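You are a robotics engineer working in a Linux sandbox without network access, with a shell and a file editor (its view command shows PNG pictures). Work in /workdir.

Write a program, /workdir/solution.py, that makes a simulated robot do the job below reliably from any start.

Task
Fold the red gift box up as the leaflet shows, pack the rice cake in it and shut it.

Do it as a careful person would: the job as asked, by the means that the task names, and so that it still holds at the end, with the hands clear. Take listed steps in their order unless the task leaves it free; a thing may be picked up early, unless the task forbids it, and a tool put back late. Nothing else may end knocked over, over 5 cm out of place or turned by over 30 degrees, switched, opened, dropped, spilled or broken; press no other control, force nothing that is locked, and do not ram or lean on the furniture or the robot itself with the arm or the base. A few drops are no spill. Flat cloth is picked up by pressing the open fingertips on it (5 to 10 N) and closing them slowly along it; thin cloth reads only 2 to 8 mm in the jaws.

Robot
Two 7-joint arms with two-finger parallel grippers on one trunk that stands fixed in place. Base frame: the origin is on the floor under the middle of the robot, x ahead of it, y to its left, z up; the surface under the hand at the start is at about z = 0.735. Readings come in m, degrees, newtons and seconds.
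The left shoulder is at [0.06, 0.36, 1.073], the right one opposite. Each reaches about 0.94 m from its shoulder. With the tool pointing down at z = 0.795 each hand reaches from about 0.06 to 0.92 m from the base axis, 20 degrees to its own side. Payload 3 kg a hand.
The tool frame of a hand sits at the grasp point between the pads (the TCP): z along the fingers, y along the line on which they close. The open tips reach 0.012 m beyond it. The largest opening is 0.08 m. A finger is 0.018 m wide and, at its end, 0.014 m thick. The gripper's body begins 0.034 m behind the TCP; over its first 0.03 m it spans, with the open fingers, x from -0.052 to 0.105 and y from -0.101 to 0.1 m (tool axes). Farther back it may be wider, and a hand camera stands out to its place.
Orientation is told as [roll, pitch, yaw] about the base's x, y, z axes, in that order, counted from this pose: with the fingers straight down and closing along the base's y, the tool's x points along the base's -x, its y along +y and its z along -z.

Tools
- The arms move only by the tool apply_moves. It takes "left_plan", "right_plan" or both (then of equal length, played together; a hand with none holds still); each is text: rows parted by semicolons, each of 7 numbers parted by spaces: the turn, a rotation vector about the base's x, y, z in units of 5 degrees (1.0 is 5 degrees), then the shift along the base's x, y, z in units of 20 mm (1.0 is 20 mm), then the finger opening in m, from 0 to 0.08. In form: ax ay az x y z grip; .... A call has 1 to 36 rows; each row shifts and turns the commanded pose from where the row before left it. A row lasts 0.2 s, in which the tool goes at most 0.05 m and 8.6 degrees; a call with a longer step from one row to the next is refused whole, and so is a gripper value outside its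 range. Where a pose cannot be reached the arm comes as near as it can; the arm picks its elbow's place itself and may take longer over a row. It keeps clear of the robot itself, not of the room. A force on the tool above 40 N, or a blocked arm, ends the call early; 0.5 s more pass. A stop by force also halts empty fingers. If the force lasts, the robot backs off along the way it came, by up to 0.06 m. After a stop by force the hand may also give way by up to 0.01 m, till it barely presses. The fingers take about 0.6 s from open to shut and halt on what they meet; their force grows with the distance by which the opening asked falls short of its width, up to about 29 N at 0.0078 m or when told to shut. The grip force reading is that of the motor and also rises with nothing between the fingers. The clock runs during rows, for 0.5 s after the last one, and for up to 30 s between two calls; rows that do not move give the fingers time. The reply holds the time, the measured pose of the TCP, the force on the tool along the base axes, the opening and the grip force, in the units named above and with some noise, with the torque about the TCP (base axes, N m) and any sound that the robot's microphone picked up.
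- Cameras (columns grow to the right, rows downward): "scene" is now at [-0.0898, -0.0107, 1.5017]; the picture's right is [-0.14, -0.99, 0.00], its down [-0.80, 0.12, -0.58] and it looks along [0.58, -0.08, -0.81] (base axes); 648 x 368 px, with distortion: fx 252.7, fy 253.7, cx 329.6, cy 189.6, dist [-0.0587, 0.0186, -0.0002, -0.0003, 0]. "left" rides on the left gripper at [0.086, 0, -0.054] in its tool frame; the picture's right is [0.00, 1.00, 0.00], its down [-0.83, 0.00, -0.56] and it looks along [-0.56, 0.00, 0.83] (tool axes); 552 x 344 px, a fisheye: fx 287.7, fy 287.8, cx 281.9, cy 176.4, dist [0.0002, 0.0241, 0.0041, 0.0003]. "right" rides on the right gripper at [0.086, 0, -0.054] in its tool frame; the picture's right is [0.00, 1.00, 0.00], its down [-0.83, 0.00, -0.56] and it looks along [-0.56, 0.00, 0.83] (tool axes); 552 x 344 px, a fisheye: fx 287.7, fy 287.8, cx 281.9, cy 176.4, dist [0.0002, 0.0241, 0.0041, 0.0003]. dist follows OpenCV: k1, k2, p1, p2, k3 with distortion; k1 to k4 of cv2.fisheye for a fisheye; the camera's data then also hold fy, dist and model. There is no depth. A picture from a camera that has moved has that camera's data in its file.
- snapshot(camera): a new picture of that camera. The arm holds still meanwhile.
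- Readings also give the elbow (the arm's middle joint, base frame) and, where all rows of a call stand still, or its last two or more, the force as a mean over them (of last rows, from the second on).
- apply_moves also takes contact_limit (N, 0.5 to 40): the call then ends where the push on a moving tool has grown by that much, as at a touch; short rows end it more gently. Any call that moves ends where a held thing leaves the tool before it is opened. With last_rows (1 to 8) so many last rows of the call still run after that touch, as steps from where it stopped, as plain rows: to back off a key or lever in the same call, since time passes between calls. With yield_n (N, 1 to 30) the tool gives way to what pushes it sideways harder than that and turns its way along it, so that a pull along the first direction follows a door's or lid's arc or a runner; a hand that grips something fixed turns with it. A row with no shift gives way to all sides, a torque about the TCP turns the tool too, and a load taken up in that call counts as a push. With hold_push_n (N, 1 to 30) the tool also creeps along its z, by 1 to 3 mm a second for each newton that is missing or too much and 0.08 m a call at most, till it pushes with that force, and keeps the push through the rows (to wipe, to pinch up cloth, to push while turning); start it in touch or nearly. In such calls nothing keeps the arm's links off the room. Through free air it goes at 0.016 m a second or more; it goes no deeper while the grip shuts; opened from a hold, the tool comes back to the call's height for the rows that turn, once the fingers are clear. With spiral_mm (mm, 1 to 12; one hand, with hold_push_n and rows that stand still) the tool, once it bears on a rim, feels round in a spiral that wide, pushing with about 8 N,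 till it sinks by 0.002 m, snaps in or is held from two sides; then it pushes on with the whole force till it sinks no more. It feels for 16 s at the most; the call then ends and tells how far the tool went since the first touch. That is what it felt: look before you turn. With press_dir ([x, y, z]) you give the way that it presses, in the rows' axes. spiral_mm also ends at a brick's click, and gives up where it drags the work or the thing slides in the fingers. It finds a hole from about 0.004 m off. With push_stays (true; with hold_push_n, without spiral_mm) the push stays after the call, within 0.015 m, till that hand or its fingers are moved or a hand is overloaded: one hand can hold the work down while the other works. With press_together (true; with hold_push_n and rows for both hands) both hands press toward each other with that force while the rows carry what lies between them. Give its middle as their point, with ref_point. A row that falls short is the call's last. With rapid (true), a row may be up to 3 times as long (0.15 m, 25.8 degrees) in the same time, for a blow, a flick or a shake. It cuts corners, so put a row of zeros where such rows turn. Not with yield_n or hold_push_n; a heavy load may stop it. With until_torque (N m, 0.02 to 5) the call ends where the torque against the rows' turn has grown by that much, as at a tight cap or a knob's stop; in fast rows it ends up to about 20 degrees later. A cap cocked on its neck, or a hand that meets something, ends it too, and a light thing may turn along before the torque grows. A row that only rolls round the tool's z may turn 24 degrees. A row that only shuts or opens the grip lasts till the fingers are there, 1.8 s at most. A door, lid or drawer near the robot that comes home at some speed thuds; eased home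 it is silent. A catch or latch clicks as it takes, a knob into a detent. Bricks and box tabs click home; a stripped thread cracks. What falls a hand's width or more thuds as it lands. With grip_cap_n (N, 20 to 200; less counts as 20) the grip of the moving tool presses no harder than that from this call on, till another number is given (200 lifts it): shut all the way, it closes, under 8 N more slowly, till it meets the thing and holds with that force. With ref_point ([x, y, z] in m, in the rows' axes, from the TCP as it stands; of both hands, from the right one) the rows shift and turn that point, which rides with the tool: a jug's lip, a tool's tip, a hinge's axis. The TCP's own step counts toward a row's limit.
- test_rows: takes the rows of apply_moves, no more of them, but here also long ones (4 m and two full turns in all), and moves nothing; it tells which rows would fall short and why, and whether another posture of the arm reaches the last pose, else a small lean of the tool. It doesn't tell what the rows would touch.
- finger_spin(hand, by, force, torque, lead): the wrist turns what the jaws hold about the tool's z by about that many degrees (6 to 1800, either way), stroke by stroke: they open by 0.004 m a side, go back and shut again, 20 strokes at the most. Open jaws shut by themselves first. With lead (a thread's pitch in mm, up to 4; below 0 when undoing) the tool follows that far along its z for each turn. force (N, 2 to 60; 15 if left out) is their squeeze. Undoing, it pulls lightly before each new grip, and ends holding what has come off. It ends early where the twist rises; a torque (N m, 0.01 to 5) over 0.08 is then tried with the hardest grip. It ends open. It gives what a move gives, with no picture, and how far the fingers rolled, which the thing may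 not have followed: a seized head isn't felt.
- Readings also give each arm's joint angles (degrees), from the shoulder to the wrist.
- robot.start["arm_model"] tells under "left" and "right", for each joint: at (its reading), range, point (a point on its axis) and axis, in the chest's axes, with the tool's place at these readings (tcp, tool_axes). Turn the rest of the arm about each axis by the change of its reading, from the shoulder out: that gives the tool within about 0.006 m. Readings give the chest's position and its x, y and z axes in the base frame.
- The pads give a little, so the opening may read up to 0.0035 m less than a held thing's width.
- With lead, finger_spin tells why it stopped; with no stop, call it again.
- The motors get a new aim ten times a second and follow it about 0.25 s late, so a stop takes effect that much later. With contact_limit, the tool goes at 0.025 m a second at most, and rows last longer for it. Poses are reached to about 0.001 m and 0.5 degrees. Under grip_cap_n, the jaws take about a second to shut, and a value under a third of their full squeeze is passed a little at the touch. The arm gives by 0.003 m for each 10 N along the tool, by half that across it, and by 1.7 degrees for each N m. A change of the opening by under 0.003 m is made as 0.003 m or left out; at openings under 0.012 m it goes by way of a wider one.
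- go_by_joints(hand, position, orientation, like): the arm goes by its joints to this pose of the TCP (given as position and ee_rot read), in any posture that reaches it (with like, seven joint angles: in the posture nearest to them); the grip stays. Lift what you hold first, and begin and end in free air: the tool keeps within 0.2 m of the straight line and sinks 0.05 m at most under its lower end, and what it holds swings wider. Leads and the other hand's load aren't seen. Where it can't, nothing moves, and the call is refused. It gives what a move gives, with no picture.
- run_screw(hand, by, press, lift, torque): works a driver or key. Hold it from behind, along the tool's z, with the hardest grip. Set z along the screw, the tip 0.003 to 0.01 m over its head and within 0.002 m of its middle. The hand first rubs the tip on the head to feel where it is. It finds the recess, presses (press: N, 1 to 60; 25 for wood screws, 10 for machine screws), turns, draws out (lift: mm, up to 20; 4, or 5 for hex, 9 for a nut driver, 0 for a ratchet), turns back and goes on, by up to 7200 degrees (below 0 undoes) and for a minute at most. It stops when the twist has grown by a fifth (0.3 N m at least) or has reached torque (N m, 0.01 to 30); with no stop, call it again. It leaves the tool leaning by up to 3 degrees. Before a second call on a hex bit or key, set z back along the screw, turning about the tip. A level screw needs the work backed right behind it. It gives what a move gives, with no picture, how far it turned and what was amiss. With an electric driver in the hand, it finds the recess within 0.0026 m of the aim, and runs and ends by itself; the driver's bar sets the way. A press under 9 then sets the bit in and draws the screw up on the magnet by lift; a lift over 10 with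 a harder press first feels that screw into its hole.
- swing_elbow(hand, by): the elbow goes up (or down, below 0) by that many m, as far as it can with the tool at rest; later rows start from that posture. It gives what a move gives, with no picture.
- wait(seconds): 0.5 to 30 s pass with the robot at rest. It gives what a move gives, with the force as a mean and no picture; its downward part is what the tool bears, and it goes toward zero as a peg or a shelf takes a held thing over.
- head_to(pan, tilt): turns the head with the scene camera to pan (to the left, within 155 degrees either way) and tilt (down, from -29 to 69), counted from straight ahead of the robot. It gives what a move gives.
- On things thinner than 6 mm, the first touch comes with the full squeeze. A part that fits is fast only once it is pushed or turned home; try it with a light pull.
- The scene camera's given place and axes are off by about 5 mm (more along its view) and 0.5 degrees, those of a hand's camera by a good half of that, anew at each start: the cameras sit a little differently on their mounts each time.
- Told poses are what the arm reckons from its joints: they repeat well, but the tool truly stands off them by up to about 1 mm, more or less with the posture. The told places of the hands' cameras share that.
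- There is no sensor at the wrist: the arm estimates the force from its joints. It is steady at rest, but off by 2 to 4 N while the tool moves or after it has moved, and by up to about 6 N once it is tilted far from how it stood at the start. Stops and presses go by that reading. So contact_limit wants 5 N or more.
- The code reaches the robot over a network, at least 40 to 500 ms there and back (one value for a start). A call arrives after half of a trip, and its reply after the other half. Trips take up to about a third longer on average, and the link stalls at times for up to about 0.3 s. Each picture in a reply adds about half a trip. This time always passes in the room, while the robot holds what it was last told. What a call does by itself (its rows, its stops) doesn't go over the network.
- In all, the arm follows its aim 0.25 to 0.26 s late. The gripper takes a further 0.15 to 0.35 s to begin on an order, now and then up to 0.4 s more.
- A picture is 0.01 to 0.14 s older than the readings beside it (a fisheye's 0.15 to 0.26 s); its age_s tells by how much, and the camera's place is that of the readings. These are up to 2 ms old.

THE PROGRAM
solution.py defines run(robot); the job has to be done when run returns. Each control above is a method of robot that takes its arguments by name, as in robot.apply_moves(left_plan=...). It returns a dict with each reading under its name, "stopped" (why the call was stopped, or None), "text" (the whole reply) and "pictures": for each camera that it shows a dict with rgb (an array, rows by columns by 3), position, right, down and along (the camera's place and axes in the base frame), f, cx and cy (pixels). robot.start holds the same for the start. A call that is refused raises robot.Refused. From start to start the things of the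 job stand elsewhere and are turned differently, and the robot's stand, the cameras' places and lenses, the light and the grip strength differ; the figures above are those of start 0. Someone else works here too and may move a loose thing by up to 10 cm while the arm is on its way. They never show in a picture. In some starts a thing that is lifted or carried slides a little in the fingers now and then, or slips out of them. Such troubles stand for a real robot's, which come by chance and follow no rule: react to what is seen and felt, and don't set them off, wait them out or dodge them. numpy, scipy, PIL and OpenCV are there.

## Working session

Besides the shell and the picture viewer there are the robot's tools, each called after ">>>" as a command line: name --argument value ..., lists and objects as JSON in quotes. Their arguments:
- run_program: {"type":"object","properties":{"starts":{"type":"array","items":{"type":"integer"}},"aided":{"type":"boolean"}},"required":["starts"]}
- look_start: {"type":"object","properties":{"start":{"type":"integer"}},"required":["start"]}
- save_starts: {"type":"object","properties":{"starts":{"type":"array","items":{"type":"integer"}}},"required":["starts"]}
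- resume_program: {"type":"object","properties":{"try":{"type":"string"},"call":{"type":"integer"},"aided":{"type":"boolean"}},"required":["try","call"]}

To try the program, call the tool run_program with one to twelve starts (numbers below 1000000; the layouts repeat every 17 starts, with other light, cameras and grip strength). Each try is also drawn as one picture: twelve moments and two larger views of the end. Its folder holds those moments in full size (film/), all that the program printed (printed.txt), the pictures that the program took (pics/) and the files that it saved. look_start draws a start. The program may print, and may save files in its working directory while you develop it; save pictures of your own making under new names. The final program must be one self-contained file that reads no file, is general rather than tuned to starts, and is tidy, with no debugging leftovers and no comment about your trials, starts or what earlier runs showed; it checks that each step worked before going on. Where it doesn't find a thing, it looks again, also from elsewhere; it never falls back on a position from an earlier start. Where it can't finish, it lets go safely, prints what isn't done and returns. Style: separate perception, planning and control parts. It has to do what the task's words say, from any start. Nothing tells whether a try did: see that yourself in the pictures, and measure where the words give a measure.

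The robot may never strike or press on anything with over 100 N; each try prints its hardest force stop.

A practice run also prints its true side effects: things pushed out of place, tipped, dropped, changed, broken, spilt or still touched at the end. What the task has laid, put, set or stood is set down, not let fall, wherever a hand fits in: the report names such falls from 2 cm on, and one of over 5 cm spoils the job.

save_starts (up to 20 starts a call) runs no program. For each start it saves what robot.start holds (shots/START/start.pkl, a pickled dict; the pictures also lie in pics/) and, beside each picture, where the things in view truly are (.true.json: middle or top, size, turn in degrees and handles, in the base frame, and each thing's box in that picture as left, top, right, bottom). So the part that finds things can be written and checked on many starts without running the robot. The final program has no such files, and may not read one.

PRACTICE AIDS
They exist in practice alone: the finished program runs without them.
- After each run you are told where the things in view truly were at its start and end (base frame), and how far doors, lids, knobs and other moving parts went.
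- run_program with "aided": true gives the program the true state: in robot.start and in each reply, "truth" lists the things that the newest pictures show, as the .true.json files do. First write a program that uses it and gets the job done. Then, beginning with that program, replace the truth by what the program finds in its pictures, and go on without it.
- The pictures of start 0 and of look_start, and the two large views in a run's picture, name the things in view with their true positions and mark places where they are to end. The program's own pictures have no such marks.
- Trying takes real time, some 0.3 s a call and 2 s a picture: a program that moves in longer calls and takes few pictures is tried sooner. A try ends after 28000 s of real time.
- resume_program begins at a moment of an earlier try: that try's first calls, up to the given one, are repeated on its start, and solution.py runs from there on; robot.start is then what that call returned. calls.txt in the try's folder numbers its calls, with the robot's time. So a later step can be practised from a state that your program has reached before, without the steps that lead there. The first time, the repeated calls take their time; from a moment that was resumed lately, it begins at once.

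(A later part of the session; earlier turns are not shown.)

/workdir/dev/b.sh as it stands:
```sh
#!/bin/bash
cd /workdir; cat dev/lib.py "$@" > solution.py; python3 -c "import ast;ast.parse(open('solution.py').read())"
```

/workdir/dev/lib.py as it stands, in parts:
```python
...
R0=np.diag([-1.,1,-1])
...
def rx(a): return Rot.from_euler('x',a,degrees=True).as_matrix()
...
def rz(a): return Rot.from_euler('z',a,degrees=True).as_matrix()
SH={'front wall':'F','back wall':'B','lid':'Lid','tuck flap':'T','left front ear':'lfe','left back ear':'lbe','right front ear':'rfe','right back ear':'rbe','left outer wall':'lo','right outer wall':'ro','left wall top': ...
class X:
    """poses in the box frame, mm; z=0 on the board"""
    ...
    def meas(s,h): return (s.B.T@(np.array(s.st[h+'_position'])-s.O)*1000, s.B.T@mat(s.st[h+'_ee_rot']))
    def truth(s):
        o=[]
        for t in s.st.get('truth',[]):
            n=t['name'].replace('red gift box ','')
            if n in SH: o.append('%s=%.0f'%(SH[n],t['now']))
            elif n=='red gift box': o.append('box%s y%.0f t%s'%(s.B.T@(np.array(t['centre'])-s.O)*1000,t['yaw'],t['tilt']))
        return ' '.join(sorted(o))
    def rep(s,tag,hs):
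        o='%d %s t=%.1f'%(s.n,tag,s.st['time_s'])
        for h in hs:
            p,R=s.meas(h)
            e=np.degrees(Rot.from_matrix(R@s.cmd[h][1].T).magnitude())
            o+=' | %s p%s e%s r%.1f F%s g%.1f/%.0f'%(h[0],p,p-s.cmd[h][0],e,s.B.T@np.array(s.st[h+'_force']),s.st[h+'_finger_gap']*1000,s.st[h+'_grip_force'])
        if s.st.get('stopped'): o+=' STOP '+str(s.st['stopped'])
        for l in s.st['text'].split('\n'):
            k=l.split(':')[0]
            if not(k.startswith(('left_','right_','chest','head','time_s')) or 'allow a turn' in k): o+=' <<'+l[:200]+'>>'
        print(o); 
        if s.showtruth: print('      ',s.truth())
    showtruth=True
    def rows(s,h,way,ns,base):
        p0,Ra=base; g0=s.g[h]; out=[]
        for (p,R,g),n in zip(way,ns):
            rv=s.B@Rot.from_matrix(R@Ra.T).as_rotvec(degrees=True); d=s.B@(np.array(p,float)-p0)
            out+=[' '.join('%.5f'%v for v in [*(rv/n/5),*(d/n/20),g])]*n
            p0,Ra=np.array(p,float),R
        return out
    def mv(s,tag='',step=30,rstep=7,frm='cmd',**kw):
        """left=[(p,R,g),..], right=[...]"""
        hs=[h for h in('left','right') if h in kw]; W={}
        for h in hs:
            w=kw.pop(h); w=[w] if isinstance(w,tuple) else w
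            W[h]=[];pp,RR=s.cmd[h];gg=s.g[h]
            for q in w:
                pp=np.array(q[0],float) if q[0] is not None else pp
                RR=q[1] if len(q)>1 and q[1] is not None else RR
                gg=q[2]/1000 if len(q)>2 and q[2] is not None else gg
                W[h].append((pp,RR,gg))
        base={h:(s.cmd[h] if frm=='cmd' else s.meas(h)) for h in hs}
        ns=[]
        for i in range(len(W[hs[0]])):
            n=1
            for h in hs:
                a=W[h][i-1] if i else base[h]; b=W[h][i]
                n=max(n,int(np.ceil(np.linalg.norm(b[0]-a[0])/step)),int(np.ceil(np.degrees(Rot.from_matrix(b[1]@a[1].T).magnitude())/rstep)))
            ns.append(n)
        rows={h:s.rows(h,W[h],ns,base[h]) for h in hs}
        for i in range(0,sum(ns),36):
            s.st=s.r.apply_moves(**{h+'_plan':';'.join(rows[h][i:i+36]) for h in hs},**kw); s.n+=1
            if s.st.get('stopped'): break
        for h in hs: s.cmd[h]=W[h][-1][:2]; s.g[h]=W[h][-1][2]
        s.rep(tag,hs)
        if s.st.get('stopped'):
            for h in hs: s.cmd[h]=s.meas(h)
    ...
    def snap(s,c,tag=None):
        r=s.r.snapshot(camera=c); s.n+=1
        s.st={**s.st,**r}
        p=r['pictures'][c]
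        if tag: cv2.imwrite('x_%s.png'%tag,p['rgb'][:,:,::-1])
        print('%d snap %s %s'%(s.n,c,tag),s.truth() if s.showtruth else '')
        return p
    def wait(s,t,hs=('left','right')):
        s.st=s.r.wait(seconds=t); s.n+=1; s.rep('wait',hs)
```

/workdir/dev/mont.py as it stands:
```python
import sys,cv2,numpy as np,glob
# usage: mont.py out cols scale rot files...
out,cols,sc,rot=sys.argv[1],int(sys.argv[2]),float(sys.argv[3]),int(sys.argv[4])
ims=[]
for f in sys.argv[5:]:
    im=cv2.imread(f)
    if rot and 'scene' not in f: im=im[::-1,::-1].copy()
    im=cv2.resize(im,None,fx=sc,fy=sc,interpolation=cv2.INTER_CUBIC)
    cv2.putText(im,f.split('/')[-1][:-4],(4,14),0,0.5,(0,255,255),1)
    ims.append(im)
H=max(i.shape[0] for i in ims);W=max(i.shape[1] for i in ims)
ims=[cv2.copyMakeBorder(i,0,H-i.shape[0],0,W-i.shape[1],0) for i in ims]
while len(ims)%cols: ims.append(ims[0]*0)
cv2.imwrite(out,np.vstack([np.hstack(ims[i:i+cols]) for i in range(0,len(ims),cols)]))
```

View /workdir/dev/a.png

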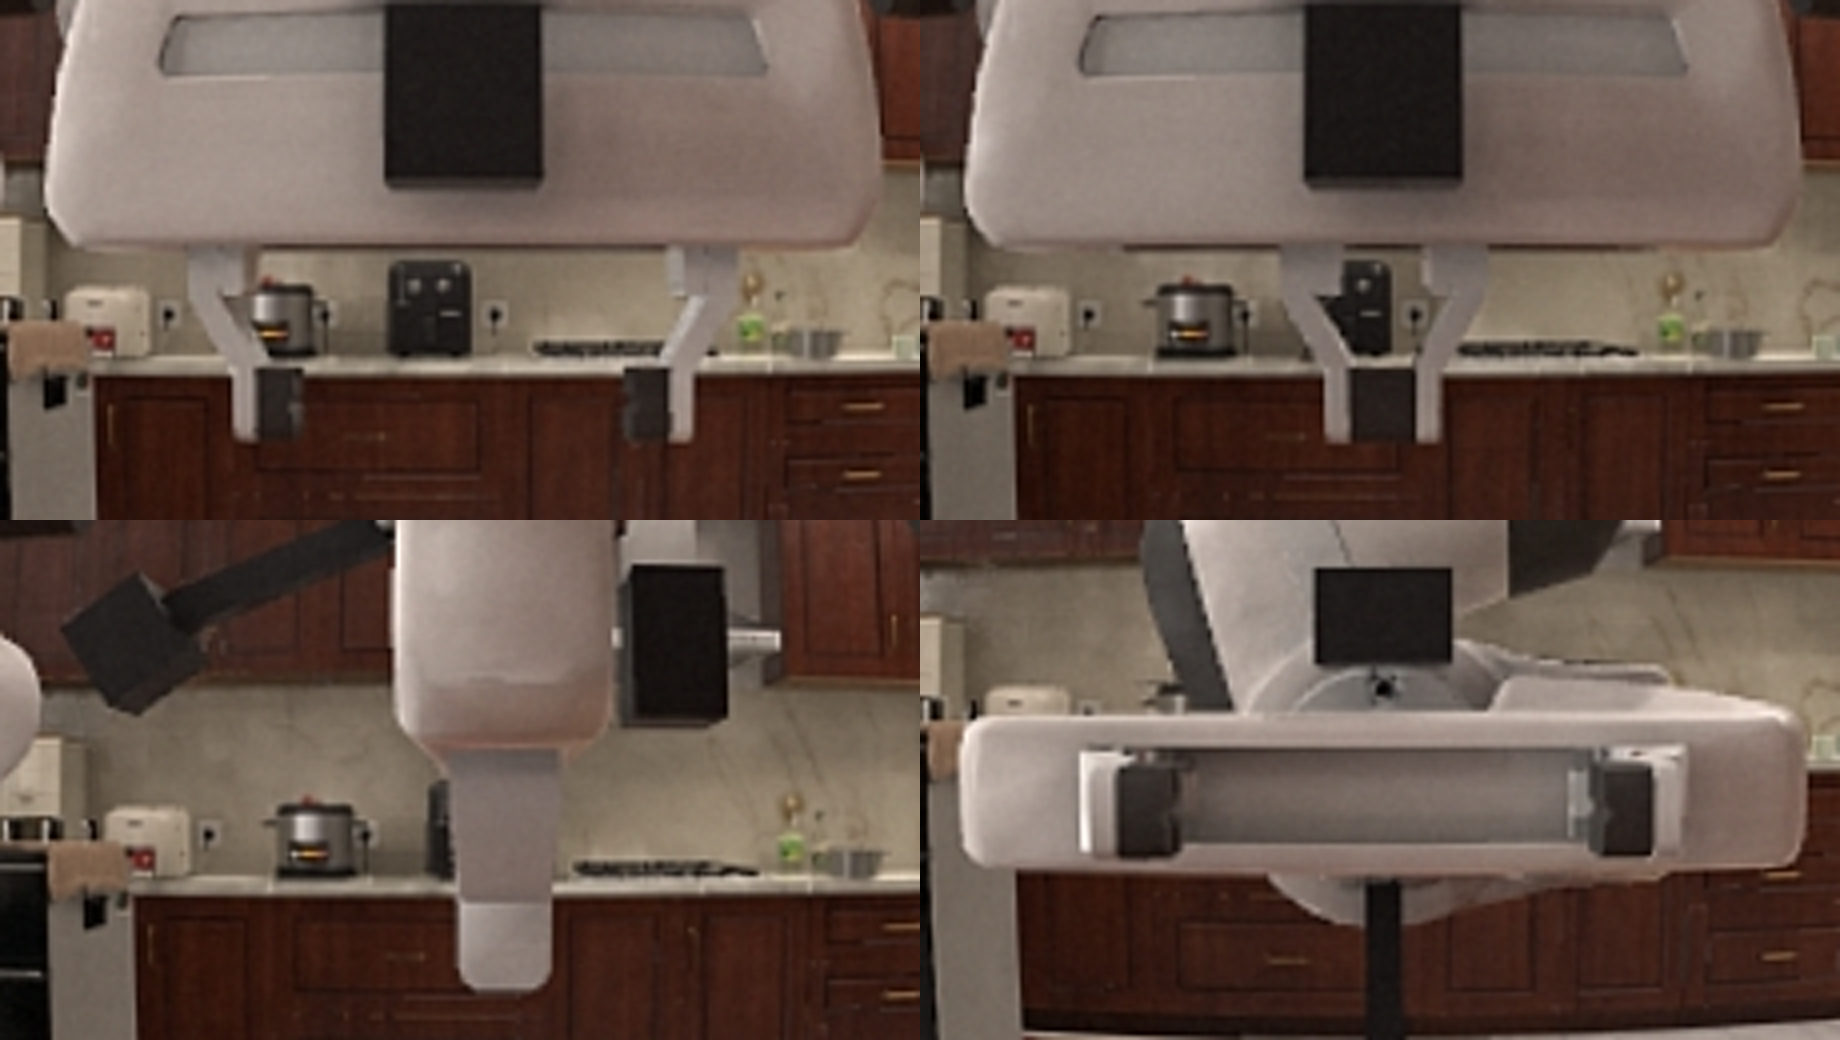

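```bash
cd /workdir; cat > dev/e3.py <<'E'
def run(robot):
    x=X(robot)
    RL=rz(-90)@R0; RR=rz(90)@R0
    x.mv('a',left=((0,120,200),RL,60),right=((0,-240,200),RR,0))
    x.mv('a',left=((0,30,30),RL,60),right=((25,-245,30),RR,0))
    x.mv('touchR',right=((25,-245,5),),contact_limit=5,step=2)
    x.wait(1)
    x.mv('up',right=((25,-245,20),))
    x.mv('touchL',left=((0,30,5),),contact_limit=5,step=2)
    x.wait(1)
    x.snap('left','a');x.snap('right','b')
    p=x.meas('left')[0]
    x.mv('pressL',left=(p-[0,0,2],))
    x.wait(1)
    x.mv('nullL',left=(None,))
    x.mv('downR',right=((25,-245,12.5),),step=3)
    x.wait(2)
    for v in [-233,-231,-229,-227]:
        x.mv('push',right=((25,v,12.5),),step=3)
    for z,v in [(15,-227),(20,-226.5),(30,-225),(45,-220),(60,-205)]:
        x.mv('lift',right=((25,v,z),),step=2)
    x.snap('left','c');x.snap('right','d')
E
dev/b.sh dev/e3.py
```

```text
(no output)
```

>>> run_program --starts '[2]' --aided true

```text
start 2: the program ran to its end; ended at 42 s after 25 calls; force stops 0; side effects: gift box is still touched; picture: runs/005_start2/film.png
truly, at the start (base frame, m): red gift box middle [0.37, -0.021, 0.745], turned -90.0 degrees; rice cake middle [0.546, 0.253, 0.765], turned -139.0 degrees; red gift box inside top [0.374, -0.021, 0.747], turned -90.0 degrees; red gift box right lid wing middle [0.52, -0.128, 0.745], turned to 0.0 degrees (shut 90.0, open 0.0); red gift box right back ear middle [0.445, -0.135, 0.745], turned to 0.0 degrees (shut 90.0, open 0.0); gift box leaflet middle [0.734, -0.019, 0.877], turned -90.0 degrees; red gift box lid middle [0.521, -0.02, 0.745], turned to -0.0 degrees (shut 90.0, open 0.0); red gift box left lid wing middle [0.52, 0.088, 0.745], turned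 to 0.0 degrees (shut 90.0, open 0.0); red gift box tuck flap middle [0.591, -0.02, 0.745], turned to -0.0 degrees (shut 90.0, open 0.0); gift box work board middle [0.555, -0.02, 0.739], turned -90.0 degrees; red gift box left inner wall middle [0.369, 0.172, 0.745], turned to -0.0 degrees (shut 90.0, open 0.0); red gift box left back ear middle [0.444, 0.095, 0.745], turned to 0.0 degrees (shut 90.0, open 0.0); red gift box back wall middle [0.446, -0.02, 0.745], turned to -0.0 degrees (shut 90.0, open 0.0); red gift box right outer wall middle [0.37, -0.149, 0.745], turned to 0.0 degrees (shut 90.0, open 0.0); red gift box left wall top middle [0.37, 0.14, 0.745], turned to -0.0 degrees (shut 90.0, open 0.0); red gift box right wall top middle [0.371, -0.181, 0.745], turned to -0.0 degrees (shut 90.0, open 0.0)
truly, at the end (base frame, m): red gift box middle [0.37, -0.018, 0.745], turned -90.0 degrees; rice cake middle [0.546, 0.253, 0.765], turned -139.0 degrees; red gift box inside top [0.374, -0.018, 0.747], turned -90.0 degrees; red gift box right inner wall middle [0.371, -0.211, 0.747], turned to 0.6 degrees (shut 90.0, open 0.0); red gift box right wall top middle [0.371, -0.179, 0.746], turned to 0.8 degrees (shut 90.0, open 0.0); red gift box front wall middle [0.295, -0.018, 0.745], turned to 0.0 degrees (shut 90.0, open 0.0); red gift box back wall middle [0.446, -0.018, 0.745], turned to -0.0 degrees (shut 90.0, open 0.0); red gift box right outer wall middle [0.371, -0.146, 0.746], turned to 0.7 degrees (shut 90.0, open 0.0); red gift box left outer wall middle [0.37, 0.11, 0.745], turned to 0.0 degrees (shut 90.0, open 0.0); red gift box left front ear middle [0.296, 0.097, 0.745], turned to 0.0 degrees (shut 90.0, open 0.0); red gift box left back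 ear middle [0.445, 0.097, 0.745], turned to 0.0 degrees (shut 90.0, open 0.0); red gift box right back ear middle [0.445, -0.133, 0.745], turned to 0.0 degrees (shut 90.0, open 0.0); red gift box left wall top middle [0.37, 0.143, 0.745], turned to -0.0 degrees (shut 90.0, open 0.0); red gift box right front ear middle [0.296, -0.133, 0.745], turned to 0.0 degrees (shut 90.0, open 0.0); red gift box lid middle [0.521, -0.018, 0.745], turned to 0.0 degrees (shut 90.0, open 0.0); red gift box left inner wall middle [0.37, 0.175, 0.745], turned to -0.0 degrees (shut 90.0, open 0.0)
truly, parts that move: red gift box right lid wing turns from 90 (shut) to 0 (open) degrees: 0 at the start, 0 to 0 on the way, 0 at the end; red gift box right back ear turns from 90 (shut) to 0 (open) degrees: 0 at the start, 0 to 0 on the way, 0 at the end; red gift box lid turns from 90 (shut) to 0 (open) degrees: -0 at the start, -0 to -0 on the way, 0 at the end; red gift box left lid wing turns from 90 (shut) to 0 (open) degrees: 0 at the start, 0 to 0 on the way, 0 at the end; red gift box tuck flap turns from 90 (shut) to 0 (open) degrees: -0 at the start, -0 to -0 on the way, -0 at the end; red gift box left inner wall turns from 90 (shut) to 0 (open) degrees: -0 at the start, -0 to -0 on the way, -0 at the end; red gift box left back ear turns from 90 (shut) to 0 (open) degrees: 0 at the start, 0 to 0 on the way, 0 at the end; red gift box back wall turns from 90 (shut) to 0 (open) degrees: -0 at the start, -0 to -0 on the way, -0 at the end
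   B=-0 F=0 Lid=-0 box[0. 0. 1.] y-90 t0 lbe=0 lfe=0 li=-0 lo=0 lt=-0 rbe=0 rfe=0 ri=-0 ro=0 rt=-0
13 downR t=22.6 | r p[  25.4 -244.5   12.4] e[ 0.4  0.5 -0.1] r0.0 F[-1.2 -1.1  0.3] g0.0/31
       B=0 F=0 Lid=-0 box[0. 0. 1.] y-90 t0 lbe=0 lfe=0 li=-0 lo=0 lt=-0 rbe=0 rfe=0 ri=-0 ro=0 rt=-0
14 wait t=25.5 | l p[ 0.1 28.8 15.2] e[0.1 0.  1.9] r0.1 F[0.7 1.8 6.1] g60.1/0 | r p[  25.4 -244.5   12.3] e[ 0.4  0.5 -0.2] r0.0 F[-1.3 -1.3  1.7] g0.0/31
       B=0 F=0 Lid=-0 box[0. 0. 1.] y-90 t0 lbe=0 lfe=0 li=-0 lo=0 lt=-0 rbe=0 rfe=0 ri=-0 ro=0 rt=-0
15 push t=27.1 | r p[  24.9 -232.4   12.7] e[-0.1  0.6  0.2] r0.1 F[-0.1  0.2  0.4] g0.0/31
       B=0 F=0 Lid=-0 box[0. 0. 1.] y-90 t0 lbe=0 lfe=0 li=-0 lo=0 lt=-0 rbe=0 rfe=0 ri=-0 ro=0 rt=-0
16 push t=28.2 | r p[  25.8 -230.5   12.5] e[ 0.8  0.5 -0. ] r0.1 F[-0.4  0.3 -0.5] g0.0/30
       B=0 F=0 Lid=-0 box[0. 0. 1.] y-90 t0 lbe=0 lfe=0 li=-0 lo=0 lt=-0 rbe=0 rfe=0 ri=-0 ro=0 rt=-0
17 push t=29.2 | r p[  25.3 -229.2   12.5] e[ 0.3 -0.2 -0. ] r0.1 F[ 0.5 -2.6  0.5] g0.0/32
       B=0 F=0 Lid=0 box[0. 0. 1.] y-90 t0 lbe=0 lfe=0 li=-0 lo=0 lt=-0 rbe=0 rfe=0 ri=-0 ro=0 rt=-0
18 push t=30.3 | r p[  25.4 -228.2   12.5] e[ 0.4 -1.2 -0. ] r0.1 F[ 0.6 -6.5  3.2] g0.0/31
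       B=-0 F=0 Lid=0 box[0. 1. 1.] y-90 t0 lbe=0 lfe=0 li=-0 lo=0 lt=-0 rbe=0 rfe=0 ri=-0 ro=0 rt=0
19 lift t=31.6 | r p[  25.1 -226.8   14.3] e[ 0.1  0.2 -0.7] r0.1 F[ 1.4 -2.7  0.5] g0.0/31
       B=0 F=0 Lid=0 box[0. 3. 1.] y-90 t0 lbe=0 lfe=0 li=-0 lo=0 lt=-0 rbe=0 rfe=0 ri=-0 ro=1 rt=-0
20 lift t=33.0 | r p[  24.9 -225.7   19.5] e[-0.1  0.8 -0.5] r0.1 F[ 0.7  0.6 -1.1] g0.0/32
       B=0 F=0 Lid=0 box[0. 3. 1.] y-90 t0 lbe=0 lfe=0 li=-0 lo=0 lt=-0 rbe=0 rfe=0 ri=1 ro=1 rt=1
21 lift t=35.1 | r p[  25.1 -224.4   29.7] e[ 0.1  0.6 -0.3] r0.0 F[1.8 0.7 0.5] g0.0/31
       B=0 F=0 Lid=0 box[0. 3. 1.] y-90 t0 lbe=0 lfe=0 li=-0 lo=0 lt=-0 rbe=0 rfe=0 ri=1 ro=1 rt=1
22 lift t=37.5 | r p[  24.9 -219.7   45.1] e[-0.1  0.3  0.1] r0.1 F[ 0.7 -0.3  0.5] g0.0/31
       B=-0 F=0 Lid=0 box[0. 3. 1.] y-90 t0 lbe=0 lfe=0 li=-0 lo=0 lt=-0 rbe=0 rfe=0 ri=1 ro=1 rt=1
23 lift t=40.6 | r p[  24.9 -204.1   60.5] e[-0.1  0.9  0.5] r0.1 F[ 1.5 -0.5  0.7] g0.0/30
       B=-0 F=0 Lid=0 box[0. 3. 1.] y-90 t0 lbe=0 lfe=0 li=-0 lo=0 lt=-0 rbe=0 rfe=0 ri=1 ro=1 rt=1
24 snap left c B=-0 F=0 Lid=0 box[0. 3. 1.] y-90 t0 lbe=0 lfe=0 li=-0 lo=0 lt=-0 rbe=0 rfe=0 ri=1 ro=1 rt=1
25 snap right d B=-0 F=0 Lid=0 box[0. 3. 1.] y-90 t0 lbe=0 lfe=0 li=-0 lo=0 lt=-0 rbe=0 rfe=0 ri=1 ro=1 rt=1
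```

```bash
cd /workdir/runs/005_start2; grep -v "^     " printed.txt | head -13; python3 ../../dev/mont.py /workdir/dev/a.png 2 1.3 1 x_?.png
```

```text
1 a t=3.3 | l p[ -0.2 118.5 199.9] e[-0.2 -1.5 -0.1] r0.4 F[ 2.2 -0.5  0. ] g60.1/0 | r p[  -0.2 -240.2  199.7] e[-0.2 -0.2 -0.3] r0.3 F[ 0.8 -0.2  1.1] g0.0/31
2 a t=5.6 | l p[-0.7 28.3 29.9] e[-0.7 -1.7 -0.1] r0.3 F[1.6 2.2 0.6] g60.1/0 | r p[  24.4 -245.    30. ] e[-0.6 -0.   0. ] r0.1 F[ 0.4 -0.1  0.6] g0.0/31
3 touchR t=8.6 | r p[  24.3 -245.3   12.5] e[-0.7 -0.3  7.5] r0.1 F[0.1 0.6 1.4] g0.0/31 STOP stopped in row 11 (right hand): the force on the tool changed by as much as was asked; the commanded pose now lies on the row's line, as far along as the tool got <<stopped in row 11 (right hand): the force on the tool changed by as much as was asked; the commanded pose now lies on the row's line, as far along as the tool got>>
4 wait t=10.5 | l p[-0.5 28.7 29.8] e[-0.5 -1.3 -0.2] r0.2 F[ 1.7  1.9 -0.1] g60.1/0 | r p[  24.3 -245.2   12.5] e[0.  0.1 0. ] r0.1 F[0.1 0.4 1.4] g0.0/31
5 up t=11.6 | r p[  25.2 -244.4   19.5] e[ 0.2  0.6 -0.5] r0.1 F[ 0.  -0.8  0. ] g0.0/31
6 touchL t=14.3 | l p[-0.1 28.9 15.3] e[-0.1 -1.1 10.3] r0.2 F[1.2 1.5 2.7] g60.1/0 STOP stopped in row 10 (left hand): the force on the tool changed by as much as was asked; the commanded pose now lies on the row's line, as far along as the tool got <<stopped in row 10 (left hand): the force on the tool changed by as much as was asked; the commanded pose now lies on the row's line, as far along as the tool got>>
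7 wait t=16.2 | l p[ 0.  28.8 15.3] e[ 0.1 -0.1  0. ] r0.0 F[1.7 0.9 1. ] g60.1/0 | r p[  25.3 -244.3   19.5] e[ 0.3  0.7 -0.5] r0.1 F[-0.1 -0.6  0.2] g0.0/31
8 snap left a B=-0 F=0 Lid=0 box[0. 0. 1.] y-90 t0 lbe=0 lfe=0 li=-0 lo=0 lt=-0 rbe=0 rfe=0 ri=-0 ro=0 rt=-0
9 snap right b B=-0 F=0 Lid=0 box[0. 0. 1.] y-90 t0 lbe=0 lfe=0 li=-0 lo=0 lt=-0 rbe=0 rfe=0 ri=-0 ro=0 rt=-0
10 pressL t=18.3 | l p[ 0.  28.8 15.2] e[0.  0.  1.9] r0.1 F[0.6 2.2 6.3] g60.1/0
11 wait t=20.1 | l p[ 0.  28.8 15.2] e[0.  0.  1.9] r0.1 F[0.7 2.2 6.1] g60.1/0 | r p[  25.2 -244.3   19.5] e[ 0.2  0.7 -0.5] r0.1 F[ 0.1 -0.6  0.3] g0.0/31
12 nullL t=21.2 | l p[ 0.1 28.8 15.2] e[0.1 0.  1.9] r0.1 F[0.8 2.  5.8] g60.1/0
13 downR t=22.6 | r p[  25.4 -244.5   12.4] e[ 0.4  0.5 -0.1] r0.0 F[-1.2 -1.1  0.3] g0.0/31
```

View /workdir/dev/a.png

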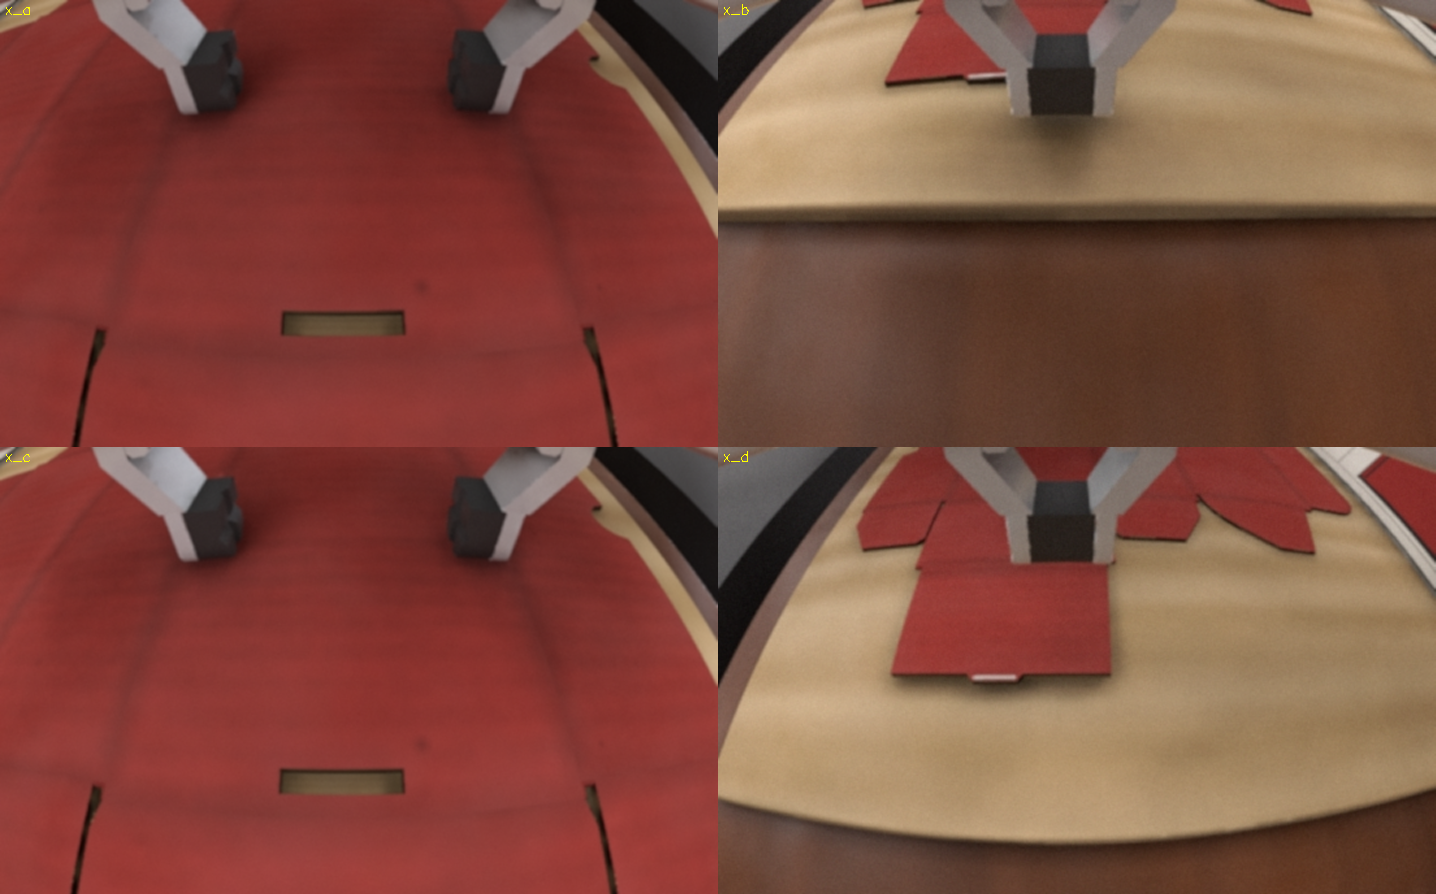

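```bash
cd /workdir; python3 - <<'E'
s=open('dev/lib.py').read()
s=s.replace("if s.st.get('stopped'): o+=' STOP '+str(s.st['stopped'])","if s.st.get('stopped'): o+=' STOP '+str(s.st['stopped'])[:110]")
s=s.replace("'chest','head','time_s'))","'chest','head','time_s','stopped'))")
s=s.replace("if n in SH: o.append('%s=%.0f'%(SH[n],t['now']))","if n in SH:\n                if abs(t['now'])>0.4: o.append('%s=%.0f'%(SH[n],t['now']))")
s=s.replace("""        print(o); 
        if s.showtruth: print('      ',s.truth())""","        print(o,('# '+s.truth()) if s.showtruth else '')")
open('dev/lib.py','w').write(s)
E
cat > dev/e4.py <<'E'
def run(robot):
    x=X(robot)
    RL=rz(-90)@R0; RR=rz(90)@R0
    x.mv('a',left=((0,120,200),RL,60),right=((0,-240,200),RR,0))
    x.snap('right')
    x.mv('a',left=((0,60,20),RL,50),right=((25,-235,20),RR,0))
    x.mv('pressL',left=((0,60,9.5),),right=((25,-235,12.5),),step=2)
    x.mv('push',right=((25,-228,12.5),),step=2)
    for z,v in [(15,-227.5),(18,-227),(22,-226),(28,-224),(35,-221),(45,-215)]:
        x.mv('lift',right=((25,v,z),),step=2)
    x.snap('right','a')
    for z,v in [(45,-200),(45,-180),(45,-160),(45,-140),(45,-125),(45,-112),(45,-150),(45,-200)]:
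        x.mv('fold',right=((0,v,z),),step=5)
    x.snap('right','b');x.snap('scene','c')
    x.wait(10);x.wait(30)
E
dev/b.sh dev/e4.py
```

```text
(no output)
```

>>> run_program --starts '[2]' --aided true

```text
start 2: the program ran to its end; ended at 78 s after 24 calls; force stops 0; side effects: gift box is still touched; picture: runs/006_start2/film.png
truly, at the start (base frame, m): red gift box middle [0.37, -0.021, 0.745], turned -90.0 degrees; rice cake middle [0.546, 0.253, 0.765], turned -139.0 degrees; red gift box inside top [0.374, -0.021, 0.747], turned -90.0 degrees; red gift box right lid wing middle [0.52, -0.128, 0.745], turned to 0.0 degrees (shut 90.0, open 0.0); red gift box right back ear middle [0.445, -0.135, 0.745], turned to 0.0 degrees (shut 90.0, open 0.0); gift box leaflet middle [0.734, -0.019, 0.877], turned -90.0 degrees; red gift box lid middle [0.521, -0.02, 0.745], turned to -0.0 degrees (shut 90.0, open 0.0); red gift box left lid wing middle [0.52, 0.088, 0.745], turned to 0.0 degrees (shut 90.0, open 0.0); red gift box tuck flap middle [0.591, -0.02, 0.745], turned to -0.0 degrees (shut 90.0, open 0.0); gift box work board middle [0.555, -0.02, 0.739], turned -90.0 degrees; red gift box left inner wall middle [0.369, 0.172, 0.745], turned to -0.0 degrees (shut 90.0, open 0.0); red gift box left back ear middle [0.444, 0.095, 0.745], turned to 0.0 degrees (shut 90.0, open 0.0); red gift box back wall middle [0.446, -0.02, 0.745], turned to -0.0 degrees (shut 90.0, open 0.0); red gift box right outer wall middle [0.37, -0.149, 0.745], turned to 0.0 degrees (shut 90.0, open 0.0); red gift box left wall top middle [0.37, 0.14, 0.745], turned to -0.0 degrees (shut 90.0, open 0.0); red gift box right wall top middle [0.371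, -0.181, 0.745], turned to -0.0 degrees (shut 90.0, open 0.0)
truly, at the end (base frame, m): red gift box middle [0.371, -0.021, 0.745], turned -90.0 degrees; rice cake middle [0.546, 0.253, 0.765], turned -139.0 degrees; red gift box inside top [0.375, -0.021, 0.747], turned -90.0 degrees; red gift box right inner wall middle [0.371, -0.214, 0.748], turned to 1.3 degrees (shut 90.0, open 0.0); red gift box right wall top middle [0.371, -0.182, 0.746], turned to 1.2 degrees (shut 90.0, open 0.0); red gift box left outer wall middle [0.37, 0.107, 0.745], turned to 0.0 degrees (shut 90.0, open 0.0); red gift box right outer wall middle [0.371, -0.149, 0.746], turned to 0.4 degrees (shut 90.0, open 0.0); red gift box left back ear middle [0.445, 0.094, 0.745], turned to 0.0 degrees (shut 90.0, open 0.0); red gift box left front ear middle [0.296, 0.093, 0.745], turned to 0.0 degrees (shut 90.0, open 0.0); red gift box front wall middle [0.295, -0.022, 0.745], turned to 0.0 degrees (shut 90.0, open 0.0); red gift box back wall middle [0.447, -0.021, 0.745], turned to 0.0 degrees (shut 90.0, open 0.0); red gift box left wall top middle [0.37, 0.139, 0.745], turned to -0.0 degrees (shut 90.0, open 0.0); red gift box right front ear middle [0.297, -0.137, 0.745], turned to 0.0 degrees (shut 90.0, open 0.0); red gift box right back ear middle [0.446, -0.136, 0.745], turned to 0.0 degrees (shut 90.0, open 0.0); red gift box left inner wall middle [0.37, 0.171, 0.745], turned to -0.0 degrees (shut 90.0, open 0.0); red gift box left lid wing middle [0.521, 0.087, 0.745], turned to 0.0 degrees (shut 90.0, open 0.0)
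truly, parts that move: red gift box right lid wing turns from 90 (shut) to 0 (open) degrees: 0 at the start, 0 to 0 on the way, 0 at the end; red gift box right back ear turns from 90 (shut) to 0 (open) degrees: 0 at the start, 0 to 0 on the way, 0 at the end; red gift box lid turns from 90 (shut) to 0 (open) degrees: -0 at the start, -0 to -0 on the way, -0 at the end; red gift box left lid wing turns from 90 (shut) to 0 (open) degrees: 0 at the start, 0 to 0 on the way, 0 at the end; red gift box tuck flap turns from 90 (shut) to 0 (open) degrees: -0 at the start, -0 to -0 on the way, -0 at the end; red gift box left inner wall turns from 90 (shut) to 0 (open) degrees: -0 at the start, -0 to -0 on the way, -0 at the end; red gift box left back ear turns from 90 (shut) to 0 (open) degrees: 0 at the start, 0 to 0 on the way, 0 at the end; red gift box back wall turns from 90 (shut) to 0 (open) degrees: -0 at the start, -0 to -0 on the way, 0 at the end
.9/0 | r p[  24.2 -235.1   12.8] e[-0.8 -0.1  0.3] r0.1 F[0.6 0.2 0.7] g0.0/31 # box[0. 0. 1.] y-90 t0
5 push t=9.8 | r p[  24.3 -229.2   13.3] e[-0.7 -1.2  0.8] r0.1 F[-0.8 -4.4  0.5] g0.0/31 # box[0. 0. 1.] y-90 t0
6 lift t=11.1 | r p[  24.4 -229.1   14.8] e[-0.6 -1.6 -0.2] r0.2 F[ 0.9 -5.3 -0.3] g0.0/32 # box[0. 0. 1.] y-90 t0 ro=1
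7 lift t=12.4 | r p[  24.4 -229.    18.3] e[-0.6 -2.   0.3] r0.2 F[ 0.8 -5.   0.7] g0.0/31 # box[0. 0. 1.] y-90 t0 ri=1 ro=2 rt=1
8 lift t=13.8 | r p[  24.7 -226.4   22.3] e[-0.3 -0.4  0.3] r0.1 F[ 0.7 -0.3  1.3] g0.0/31 # box[0. 0. 1.] y-90 t0 ri=1 rt=1
9 lift t=15.5 | r p[  24.2 -224.1   28. ] e[-0.8 -0.1  0. ] r0.2 F[-0.3 -0.3  0.3] g0.0/31 # box[0. 0. 1.] y-90 t0 ri=1 rt=1
10 lift t=17.1 | r p[  24.3 -221.2   35.6] e[-0.7 -0.2  0.6] r0.2 F[ 0.2 -0.1  1. ] g0.0/31 # box[0. 0. 1.] y-90 t0 ri=1 rt=1
11 lift t=19.2 | r p[  24.4 -214.6   45.6] e[-0.6  0.4  0.6] r0.1 F[-1.2 -0.5  0.1] g0.0/31 # box[0. 0. 1.] y-90 t0 ri=1 rt=1
12 snap right a box[0. 0. 1.] y-90 t0 ri=1 rt=1
13 fold t=21.8 | r p[  -0.5 -199.9   45.3] e[-0.5  0.1  0.3] r0.1 F[ 0.9 -0.5  1.4] g0.0/31 # box[0. 0. 1.] y-90 t0 ri=1 rt=1
14 fold t=23.4 | r p[  -0.9 -180.2   45.5] e[-0.9 -0.2  0.5] r0.1 F[0.3 0.  0.1] g0.0/31 # box[0. 0. 1.] y-90 t0 ri=1 rt=1
15 fold t=25.1 | r p[  -1.  -159.9   46.1] e[-1.   0.1  1.1] r0.1 F[-0.7 -0.1  1.1] g0.0/31 # box[0. 0. 1.] y-90 t0 ri=1 rt=1
16 fold t=26.7 | r p[  -0.9 -140.5   45.4] e[-0.9 -0.5  0.4] r0.1 F[-0.4 -0.2  0.3] g0.0/31 # box[0. 0. 1.] y-90 t0 ri=1 rt=1
17 fold t=28.2 | r p[  -1.  -124.6   45.9] e[-1.   0.4  0.9] r0.1 F[-0.4 -0.3 -0.9] g0.0/31 # box[0. 0. 1.] y-90 t0 ri=1 rt=1
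18 fold t=29.6 | r p[  -0.7 -112.5   45.9] e[-0.7 -0.5  0.9] r0.1 F[ 0.  -0.2  0. ] g0.0/31 # box[0. 0. 1.] y-90 t0 ri=1 rt=1
19 fold t=32.1 | r p[  -0.3 -150.8   46.1] e[-0.3 -0.8  1.1] r0.1 F[0.7 0.7 0.5] g0.0/31 # box[0. 0. 1.] y-90 t0 ri=1 rt=1
20 fold t=34.9 | r p[  -0.5 -200.6   46.4] e[-0.5 -0.6  1.4] r0.2 F[1.  0.6 0.9] g0.0/31 # box[1. 0. 1.] y-90 t0 ri=1 rt=1
21 snap right b box[1. 0. 1.] y-90 t0 ri=1 rt=1
22 snap scene c box[1. 0. 1.] y-90 t0 ri=1 rt=1
23 wait t=46.9 | l p[ 0.8 58.3 15.2] e[ 0.8 -1.7  5.7] r0.2 F[-0.9  2.6 17.6] g49.9/0 | r p[  -0.5 -200.5   46.3] e[-0.5 -0.5  1.3] r0.1 F[1.  0.5 1. ] g0.0/31 # box[1. 0. 1.] y-90 t0 ri=1 rt=1
24 wait t=77.7 | l p[ 1.  58.  15.2] e[ 1.  -2.   5.7] r0.2 F[ 0.   1.7 17.2] g49.9/0 | r p[  -0.5 -200.5   46.3] e[-0.5 -0.5  1.3] r0.1 F[1.  0.5 0.8] g0.0/31 # box[1. 0. 1.] y-90 t0 ri=1 rt=1
```

```bash
cd /workdir; cat > dev/e5.py <<'E'
def run(robot):
    x=X(robot)
    RL=rz(-90)@R0; RR=rz(90)@R0
    x.mv('a',left=((0,120,200),RL,60),right=((0,-240,200),RR,0))
    x.snap('right')
    x.mv('a',left=((0,60,20),RL,50),right=((25,-235,20),RR,0))
    x.mv('pressL',left=((0,60,9.5),),right=((25,-235,11),),step=2)
    x.mv('push',right=((25,-228,11),),step=2)
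    x.mv('lift',right=[((25,v,z),) for z,v in [(15,-227.5),(22,-226),(28,-224),(35,-221),(45,-215)]],step=8)
    # pad
    Rp=rx(3)@R0
    x.mv('a',right=((-25,-245,80),Rp,80))
    x.mv('a',right=((-25,-187,20),Rp,80))
    x.mv('a',right=((-25,-187,13.5),Rp,80),step=2)
    x.mv('push',right=((-25,-178.5,13.5),Rp,80),step=2)
    x.mv('lift',right=[((-25,v,z),) for z,v in [(17,-178),(24,-177),(30,-175)]],step=6)
    x.mv('lift',right=[((-25,v,z),) for z,v in [(37,-172),(47,-166)]],step=6)
    x.snap('left','a')
    x.mv('lift',right=[((-25,v,z),) for z,v in [(57,-150),(62,-130)]],step=6)
    x.mv('lift',right=[((-25,v,z),) for z,v in [(62,-170),(100,-170)]],step=6)
    x.snap('left','b');x.snap('scene','c')
E
dev/b.sh dev/e5.py
```

```text
(no output)
```

>>> run_program --starts '[2]' --aided true

```text
start 2: the program ran to its end; ended at 32 s after 17 calls; force stops 1, the hardest at 40 N; side effects: gift box is still touched; picture: runs/007_start2/film.png
truly, at the start (base frame, m): red gift box middle [0.37, -0.021, 0.745], turned -90.0 degrees; rice cake middle [0.546, 0.253, 0.765], turned -139.0 degrees; red gift box inside top [0.374, -0.021, 0.747], turned -90.0 degrees; red gift box right lid wing middle [0.52, -0.128, 0.745], turned to 0.0 degrees (shut 90.0, open 0.0); red gift box right back ear middle [0.445, -0.135, 0.745], turned to 0.0 degrees (shut 90.0, open 0.0); gift box leaflet middle [0.734, -0.019, 0.877], turned -90.0 degrees; red gift box lid middle [0.521, -0.02, 0.745], turned to -0.0 degrees (shut 90.0, open 0.0); red gift box left lid wing middle [0.52, 0.088, 0.745], turned to 0.0 degrees (shut 90.0, open 0.0); red gift box tuck flap middle [0.591, -0.02, 0.745], turned to -0.0 degrees (shut 90.0, open 0.0);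 gift box work board middle [0.555, -0.02, 0.739], turned -90.0 degrees; red gift box left inner wall middle [0.369, 0.172, 0.745], turned to -0.0 degrees (shut 90.0, open 0.0); red gift box left back ear middle [0.444, 0.095, 0.745], turned to 0.0 degrees (shut 90.0, open 0.0); red gift box back wall middle [0.446, -0.02, 0.745], turned to -0.0 degrees (shut 90.0, open 0.0); red gift box right outer wall middle [0.37, -0.149, 0.745], turned to 0.0 degrees (shut 90.0, open 0.0); red gift box left wall top middle [0.37, 0.14, 0.745], turned to -0.0 degrees (shut 90.0, open 0.0); red gift box right wall top middle [0.371, -0.181, 0.745], turned to -0.0 degrees (shut 90.0, open 0.0)
truly, at the end (base frame, m): red gift box middle [0.371, -0.018, 0.745], turned -90.0 degrees; rice cake middle [0.546, 0.253, 0.765], turned -139.0 degrees; red gift box inside top [0.375, -0.018, 0.747], turned -90.0 degrees; red gift box left outer wall middle [0.371, 0.11, 0.745], turned to 0.0 degrees (shut 90.0, open 0.0); red gift box front wall middle [0.295, -0.017, 0.745], turned to 0.0 degrees (shut 90.0, open 0.0); red gift box back wall middle [0.447, -0.018, 0.745], turned to -0.0 degrees (shut 90.0, open 0.0); red gift box left front ear middle [0.297, 0.098, 0.745], turned to 0.0 degrees (shut 90.0, open 0.0); red gift box left back ear middle [0.446, 0.097, 0.745], turned to 0.0 degrees (shut 90.0, open 0.0); red gift box right wall top middle [0.37, -0.179, 0.746], turned to 0.1 degrees (shut 90.0, open 0.0); red gift box right inner wall middle [0.37, -0.21, 0.746], turned to 0.0 degrees (shut 90.0, open 0.0); red gift box left wall top middle [0.371, 0.143, 0.745], turned to -0.0 degrees (shut 90.0, open 0.0); red gift box right outer wall middle [0.37, -0.146, 0.746],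 turned to 0.1 degrees (shut 90.0, open 0.0); red gift box right front ear middle [0.296, -0.132, 0.746], turned to 0.0 degrees (shut 90.0, open 0.0); red gift box left inner wall middle [0.371, 0.175, 0.745], turned to -0.0 degrees (shut 90.0, open 0.0); red gift box right back ear middle [0.445, -0.133, 0.745], turned to 0.0 degrees (shut 90.0, open 0.0); red gift box left lid wing middle [0.521, 0.09, 0.745], turned to 0.0 degrees (shut 90.0, open 0.0)
truly, parts that move: red gift box right lid wing turns from 90 (shut) to 0 (open) degrees: 0 at the start, 0 to 0 on the way, 0 at the end; red gift box right back ear turns from 90 (shut) to 0 (open) degrees: 0 at the start, 0 to 0 on the way, 0 at the end; red gift box lid turns from 90 (shut) to 0 (open) degrees: -0 at the start, -0 to -0 on the way, -0 at the end; red gift box left lid wing turns from 90 (shut) to 0 (open) degrees: 0 at the start, 0 to 0 on the way, 0 at the end; red gift box tuck flap turns from 90 (shut) to 0 (open) degrees: -0 at the start, -0 to -0 on the way, -0 at the end; red gift box left inner wall turns from 90 (shut) to 0 (open) degrees: -0 at the start, -0 to -0 on the way, -0 at the end; red gift box left back ear turns from 90 (shut) to 0 (open) degrees: 0 at the start, 0 to 0 on the way, 0 at the end; red gift box back wall turns from 90 (shut) to 0 (open) degrees: -0 at the start, -0 to -0 on the way, -0 at the end
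1 a t=3.5 | l p[  0.5 118.9 199.5] e[ 0.5 -1.1 -0.5] r0.1 F[ 2.  -0.4 -0.3] g60.1/0 | r p[  -0.9 -240.   200. ] e[-0.9 -0.  -0. ] r0.2 F[ 0.8 -0.1  0.9] g0.0/31 # box[0. 0. 1.] y-90 t0
2 snap right None box[0. 0. 1.] y-90 t0
3 a t=6.3 | l p[-0.4 59.  19.5] e[-0.4 -1.  -0.5] r0.0 F[ 1.2 -1.5 -1.2] g49.9/0 | r p[  24.4 -234.7   19.8] e[-0.6  0.3 -0.2] r0.2 F[ 1.3 -0.6  1.1] g0.0/31 # box[0. 0. 1.] y-90 t0
4 pressL t=8.3 | l p[ 0.2 58.4 15.2] e[ 0.2 -1.6  5.7] r0.2 F[-1.3  0.5 16.7] g50.2/0 | r p[  24.7 -235.2   12.5] e[-0.3 -0.2  1.5] r0.2 F[0.1 0.  3.5] g0.0/31 # box[0. 0. 1.] y-90 t0
5 push t=10.2 | r p[  25.  -228.9   12.7] e[ 0.  -0.9  1.7] r0.1 F[ 0.5 -0.1  0.1] g0.0/31 STOP stopped in row 4 (left hand): the force on the tool passed its limit at 40 N (the readings are from after the  <<stops so far: 1, the hardest at 40 N>> # box[0. 1. 1.] y-90 t0
6 lift t=12.3 | r p[  25.1 -214.7   44.6] e[ 0.1  0.3 -0.4] r0.1 F[ 0.3 -0.2  0. ] g0.0/31 <<stops so far: 1, the hardest at 40 N>> # box[0. 2. 1.] y-90 t0
7 a t=15.7 | r p[ -24.1 -245.1   79.9] e[ 0.9 -0.1 -0.1] r0.2 F[-1.  -0.3  0.8] g80.1/0 <<stops so far: 1, the hardest at 40 N>> # box[0. 2. 1.] y-90 t0
8 a t=17.2 | r p[ -24.6 -187.3   19.8] e[ 0.4 -0.3 -0.2] r0.2 F[-0.2  0.4  1.5] g80.1/0 <<stops so far: 1, the hardest at 40 N>> # box[0. 2. 1.] y-90 t0
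9 a t=18.9 | r p[ -24.3 -187.3   14.8] e[ 0.7 -0.3  1.3] r0.5 F[1.7 1.2 7.8] g79.8/0 <<stops so far: 1, the hardest at 40 N>> # box[0. 2. 1.] y-90 t0
10 push t=20.8 | r p[ -25.3 -183.7   13.8] e[-0.3 -5.2  0.3] r1.2 F[  1.2 -10.6  16.9] g80.1/0 <<stops so far: 1, the hardest at 40 N>> # box[0. 3. 1.] y-90 t0
11 lift t=22.6 | r p[ -24.5 -175.    30.2] e[ 0.5 -0.   0.2] r0.3 F[-0.6 -0.7  0.6] g80.1/0 <<stops so far: 1, the hardest at 40 N>> # box[1. 3. 1.] y-90 t0
12 lift t=24.3 | r p[ -24.2 -166.4   46.8] e[ 0.8 -0.4 -0.2] r0.2 F[-0.5 -0.3 -0.4] g80.1/0 <<stops so far: 1, the hardest at 40 N>> # box[1. 3. 1.] y-90 t0
13 snap left a box[1. 3. 1.] y-90 t0
14 lift t=27.3 | r p[ -24.4 -130.    61.6] e[ 0.6  0.  -0.4] r0.3 F[ 1.8 -0.5  0.1] g80.1/0 <<stops so far: 1, the hardest at 40 N>> # box[1. 3. 1.] y-90 t0
15 lift t=30.9 | r p[ -24.7 -170.8   99.6] e[ 0.3 -0.8 -0.4] r0.3 F[ 0.9 -0.6  1.6] g80.1/0 <<stops so far: 1, the hardest at 40 N>> # box[1. 3. 1.] y-90 t0
16 snap left b box[1. 3. 1.] y-90 t0
17 snap scene c box[1. 3. 1.] y-90 t0
```

```bash
cd /workdir; python3 - <<'E'
s=open('dev/lib.py').read()
s=s.replace("'stopped'))","'stopped','stops so'))").replace("str(s.st['stopped'])[:110]","str(s.st['stopped'])[:260]")
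s=s.replace("        s.rep(tag,hs)\n        if s.st.get('stopped')","        s.rep(tag,('left','right') if s.both else hs)\n        if s.st.get('stopped')").replace("    showtruth=True\n","    showtruth=True; both=False\n")
open('dev/lib.py','w').write(s)
E
cat > dev/e6.py <<'E'
def run(robot):
    x=X(robot,(0.37,-0.021),0); x.both=True
    RL=rz(-90)@R0; RR=rz(90)@R0
    x.cmd={'left':(np.array([0,60,9.5]),RL),'right':(np.array([25,-235,11.]),RR)}; x.g={'left':0.05,'right':0}
    for v in [-232,-230.5,-229.5,-229,-228.5,-228]:
        x.mv('push',right=((25,v,11),),step=2)
    x.mv('lift',right=[((25,v,z),) for z,v in [(15,-227.5),(22,-226),(28,-224),(35,-221),(45,-215)]],step=8)
E
dev/b.sh dev/e6.py
```

```text
(no output)
```

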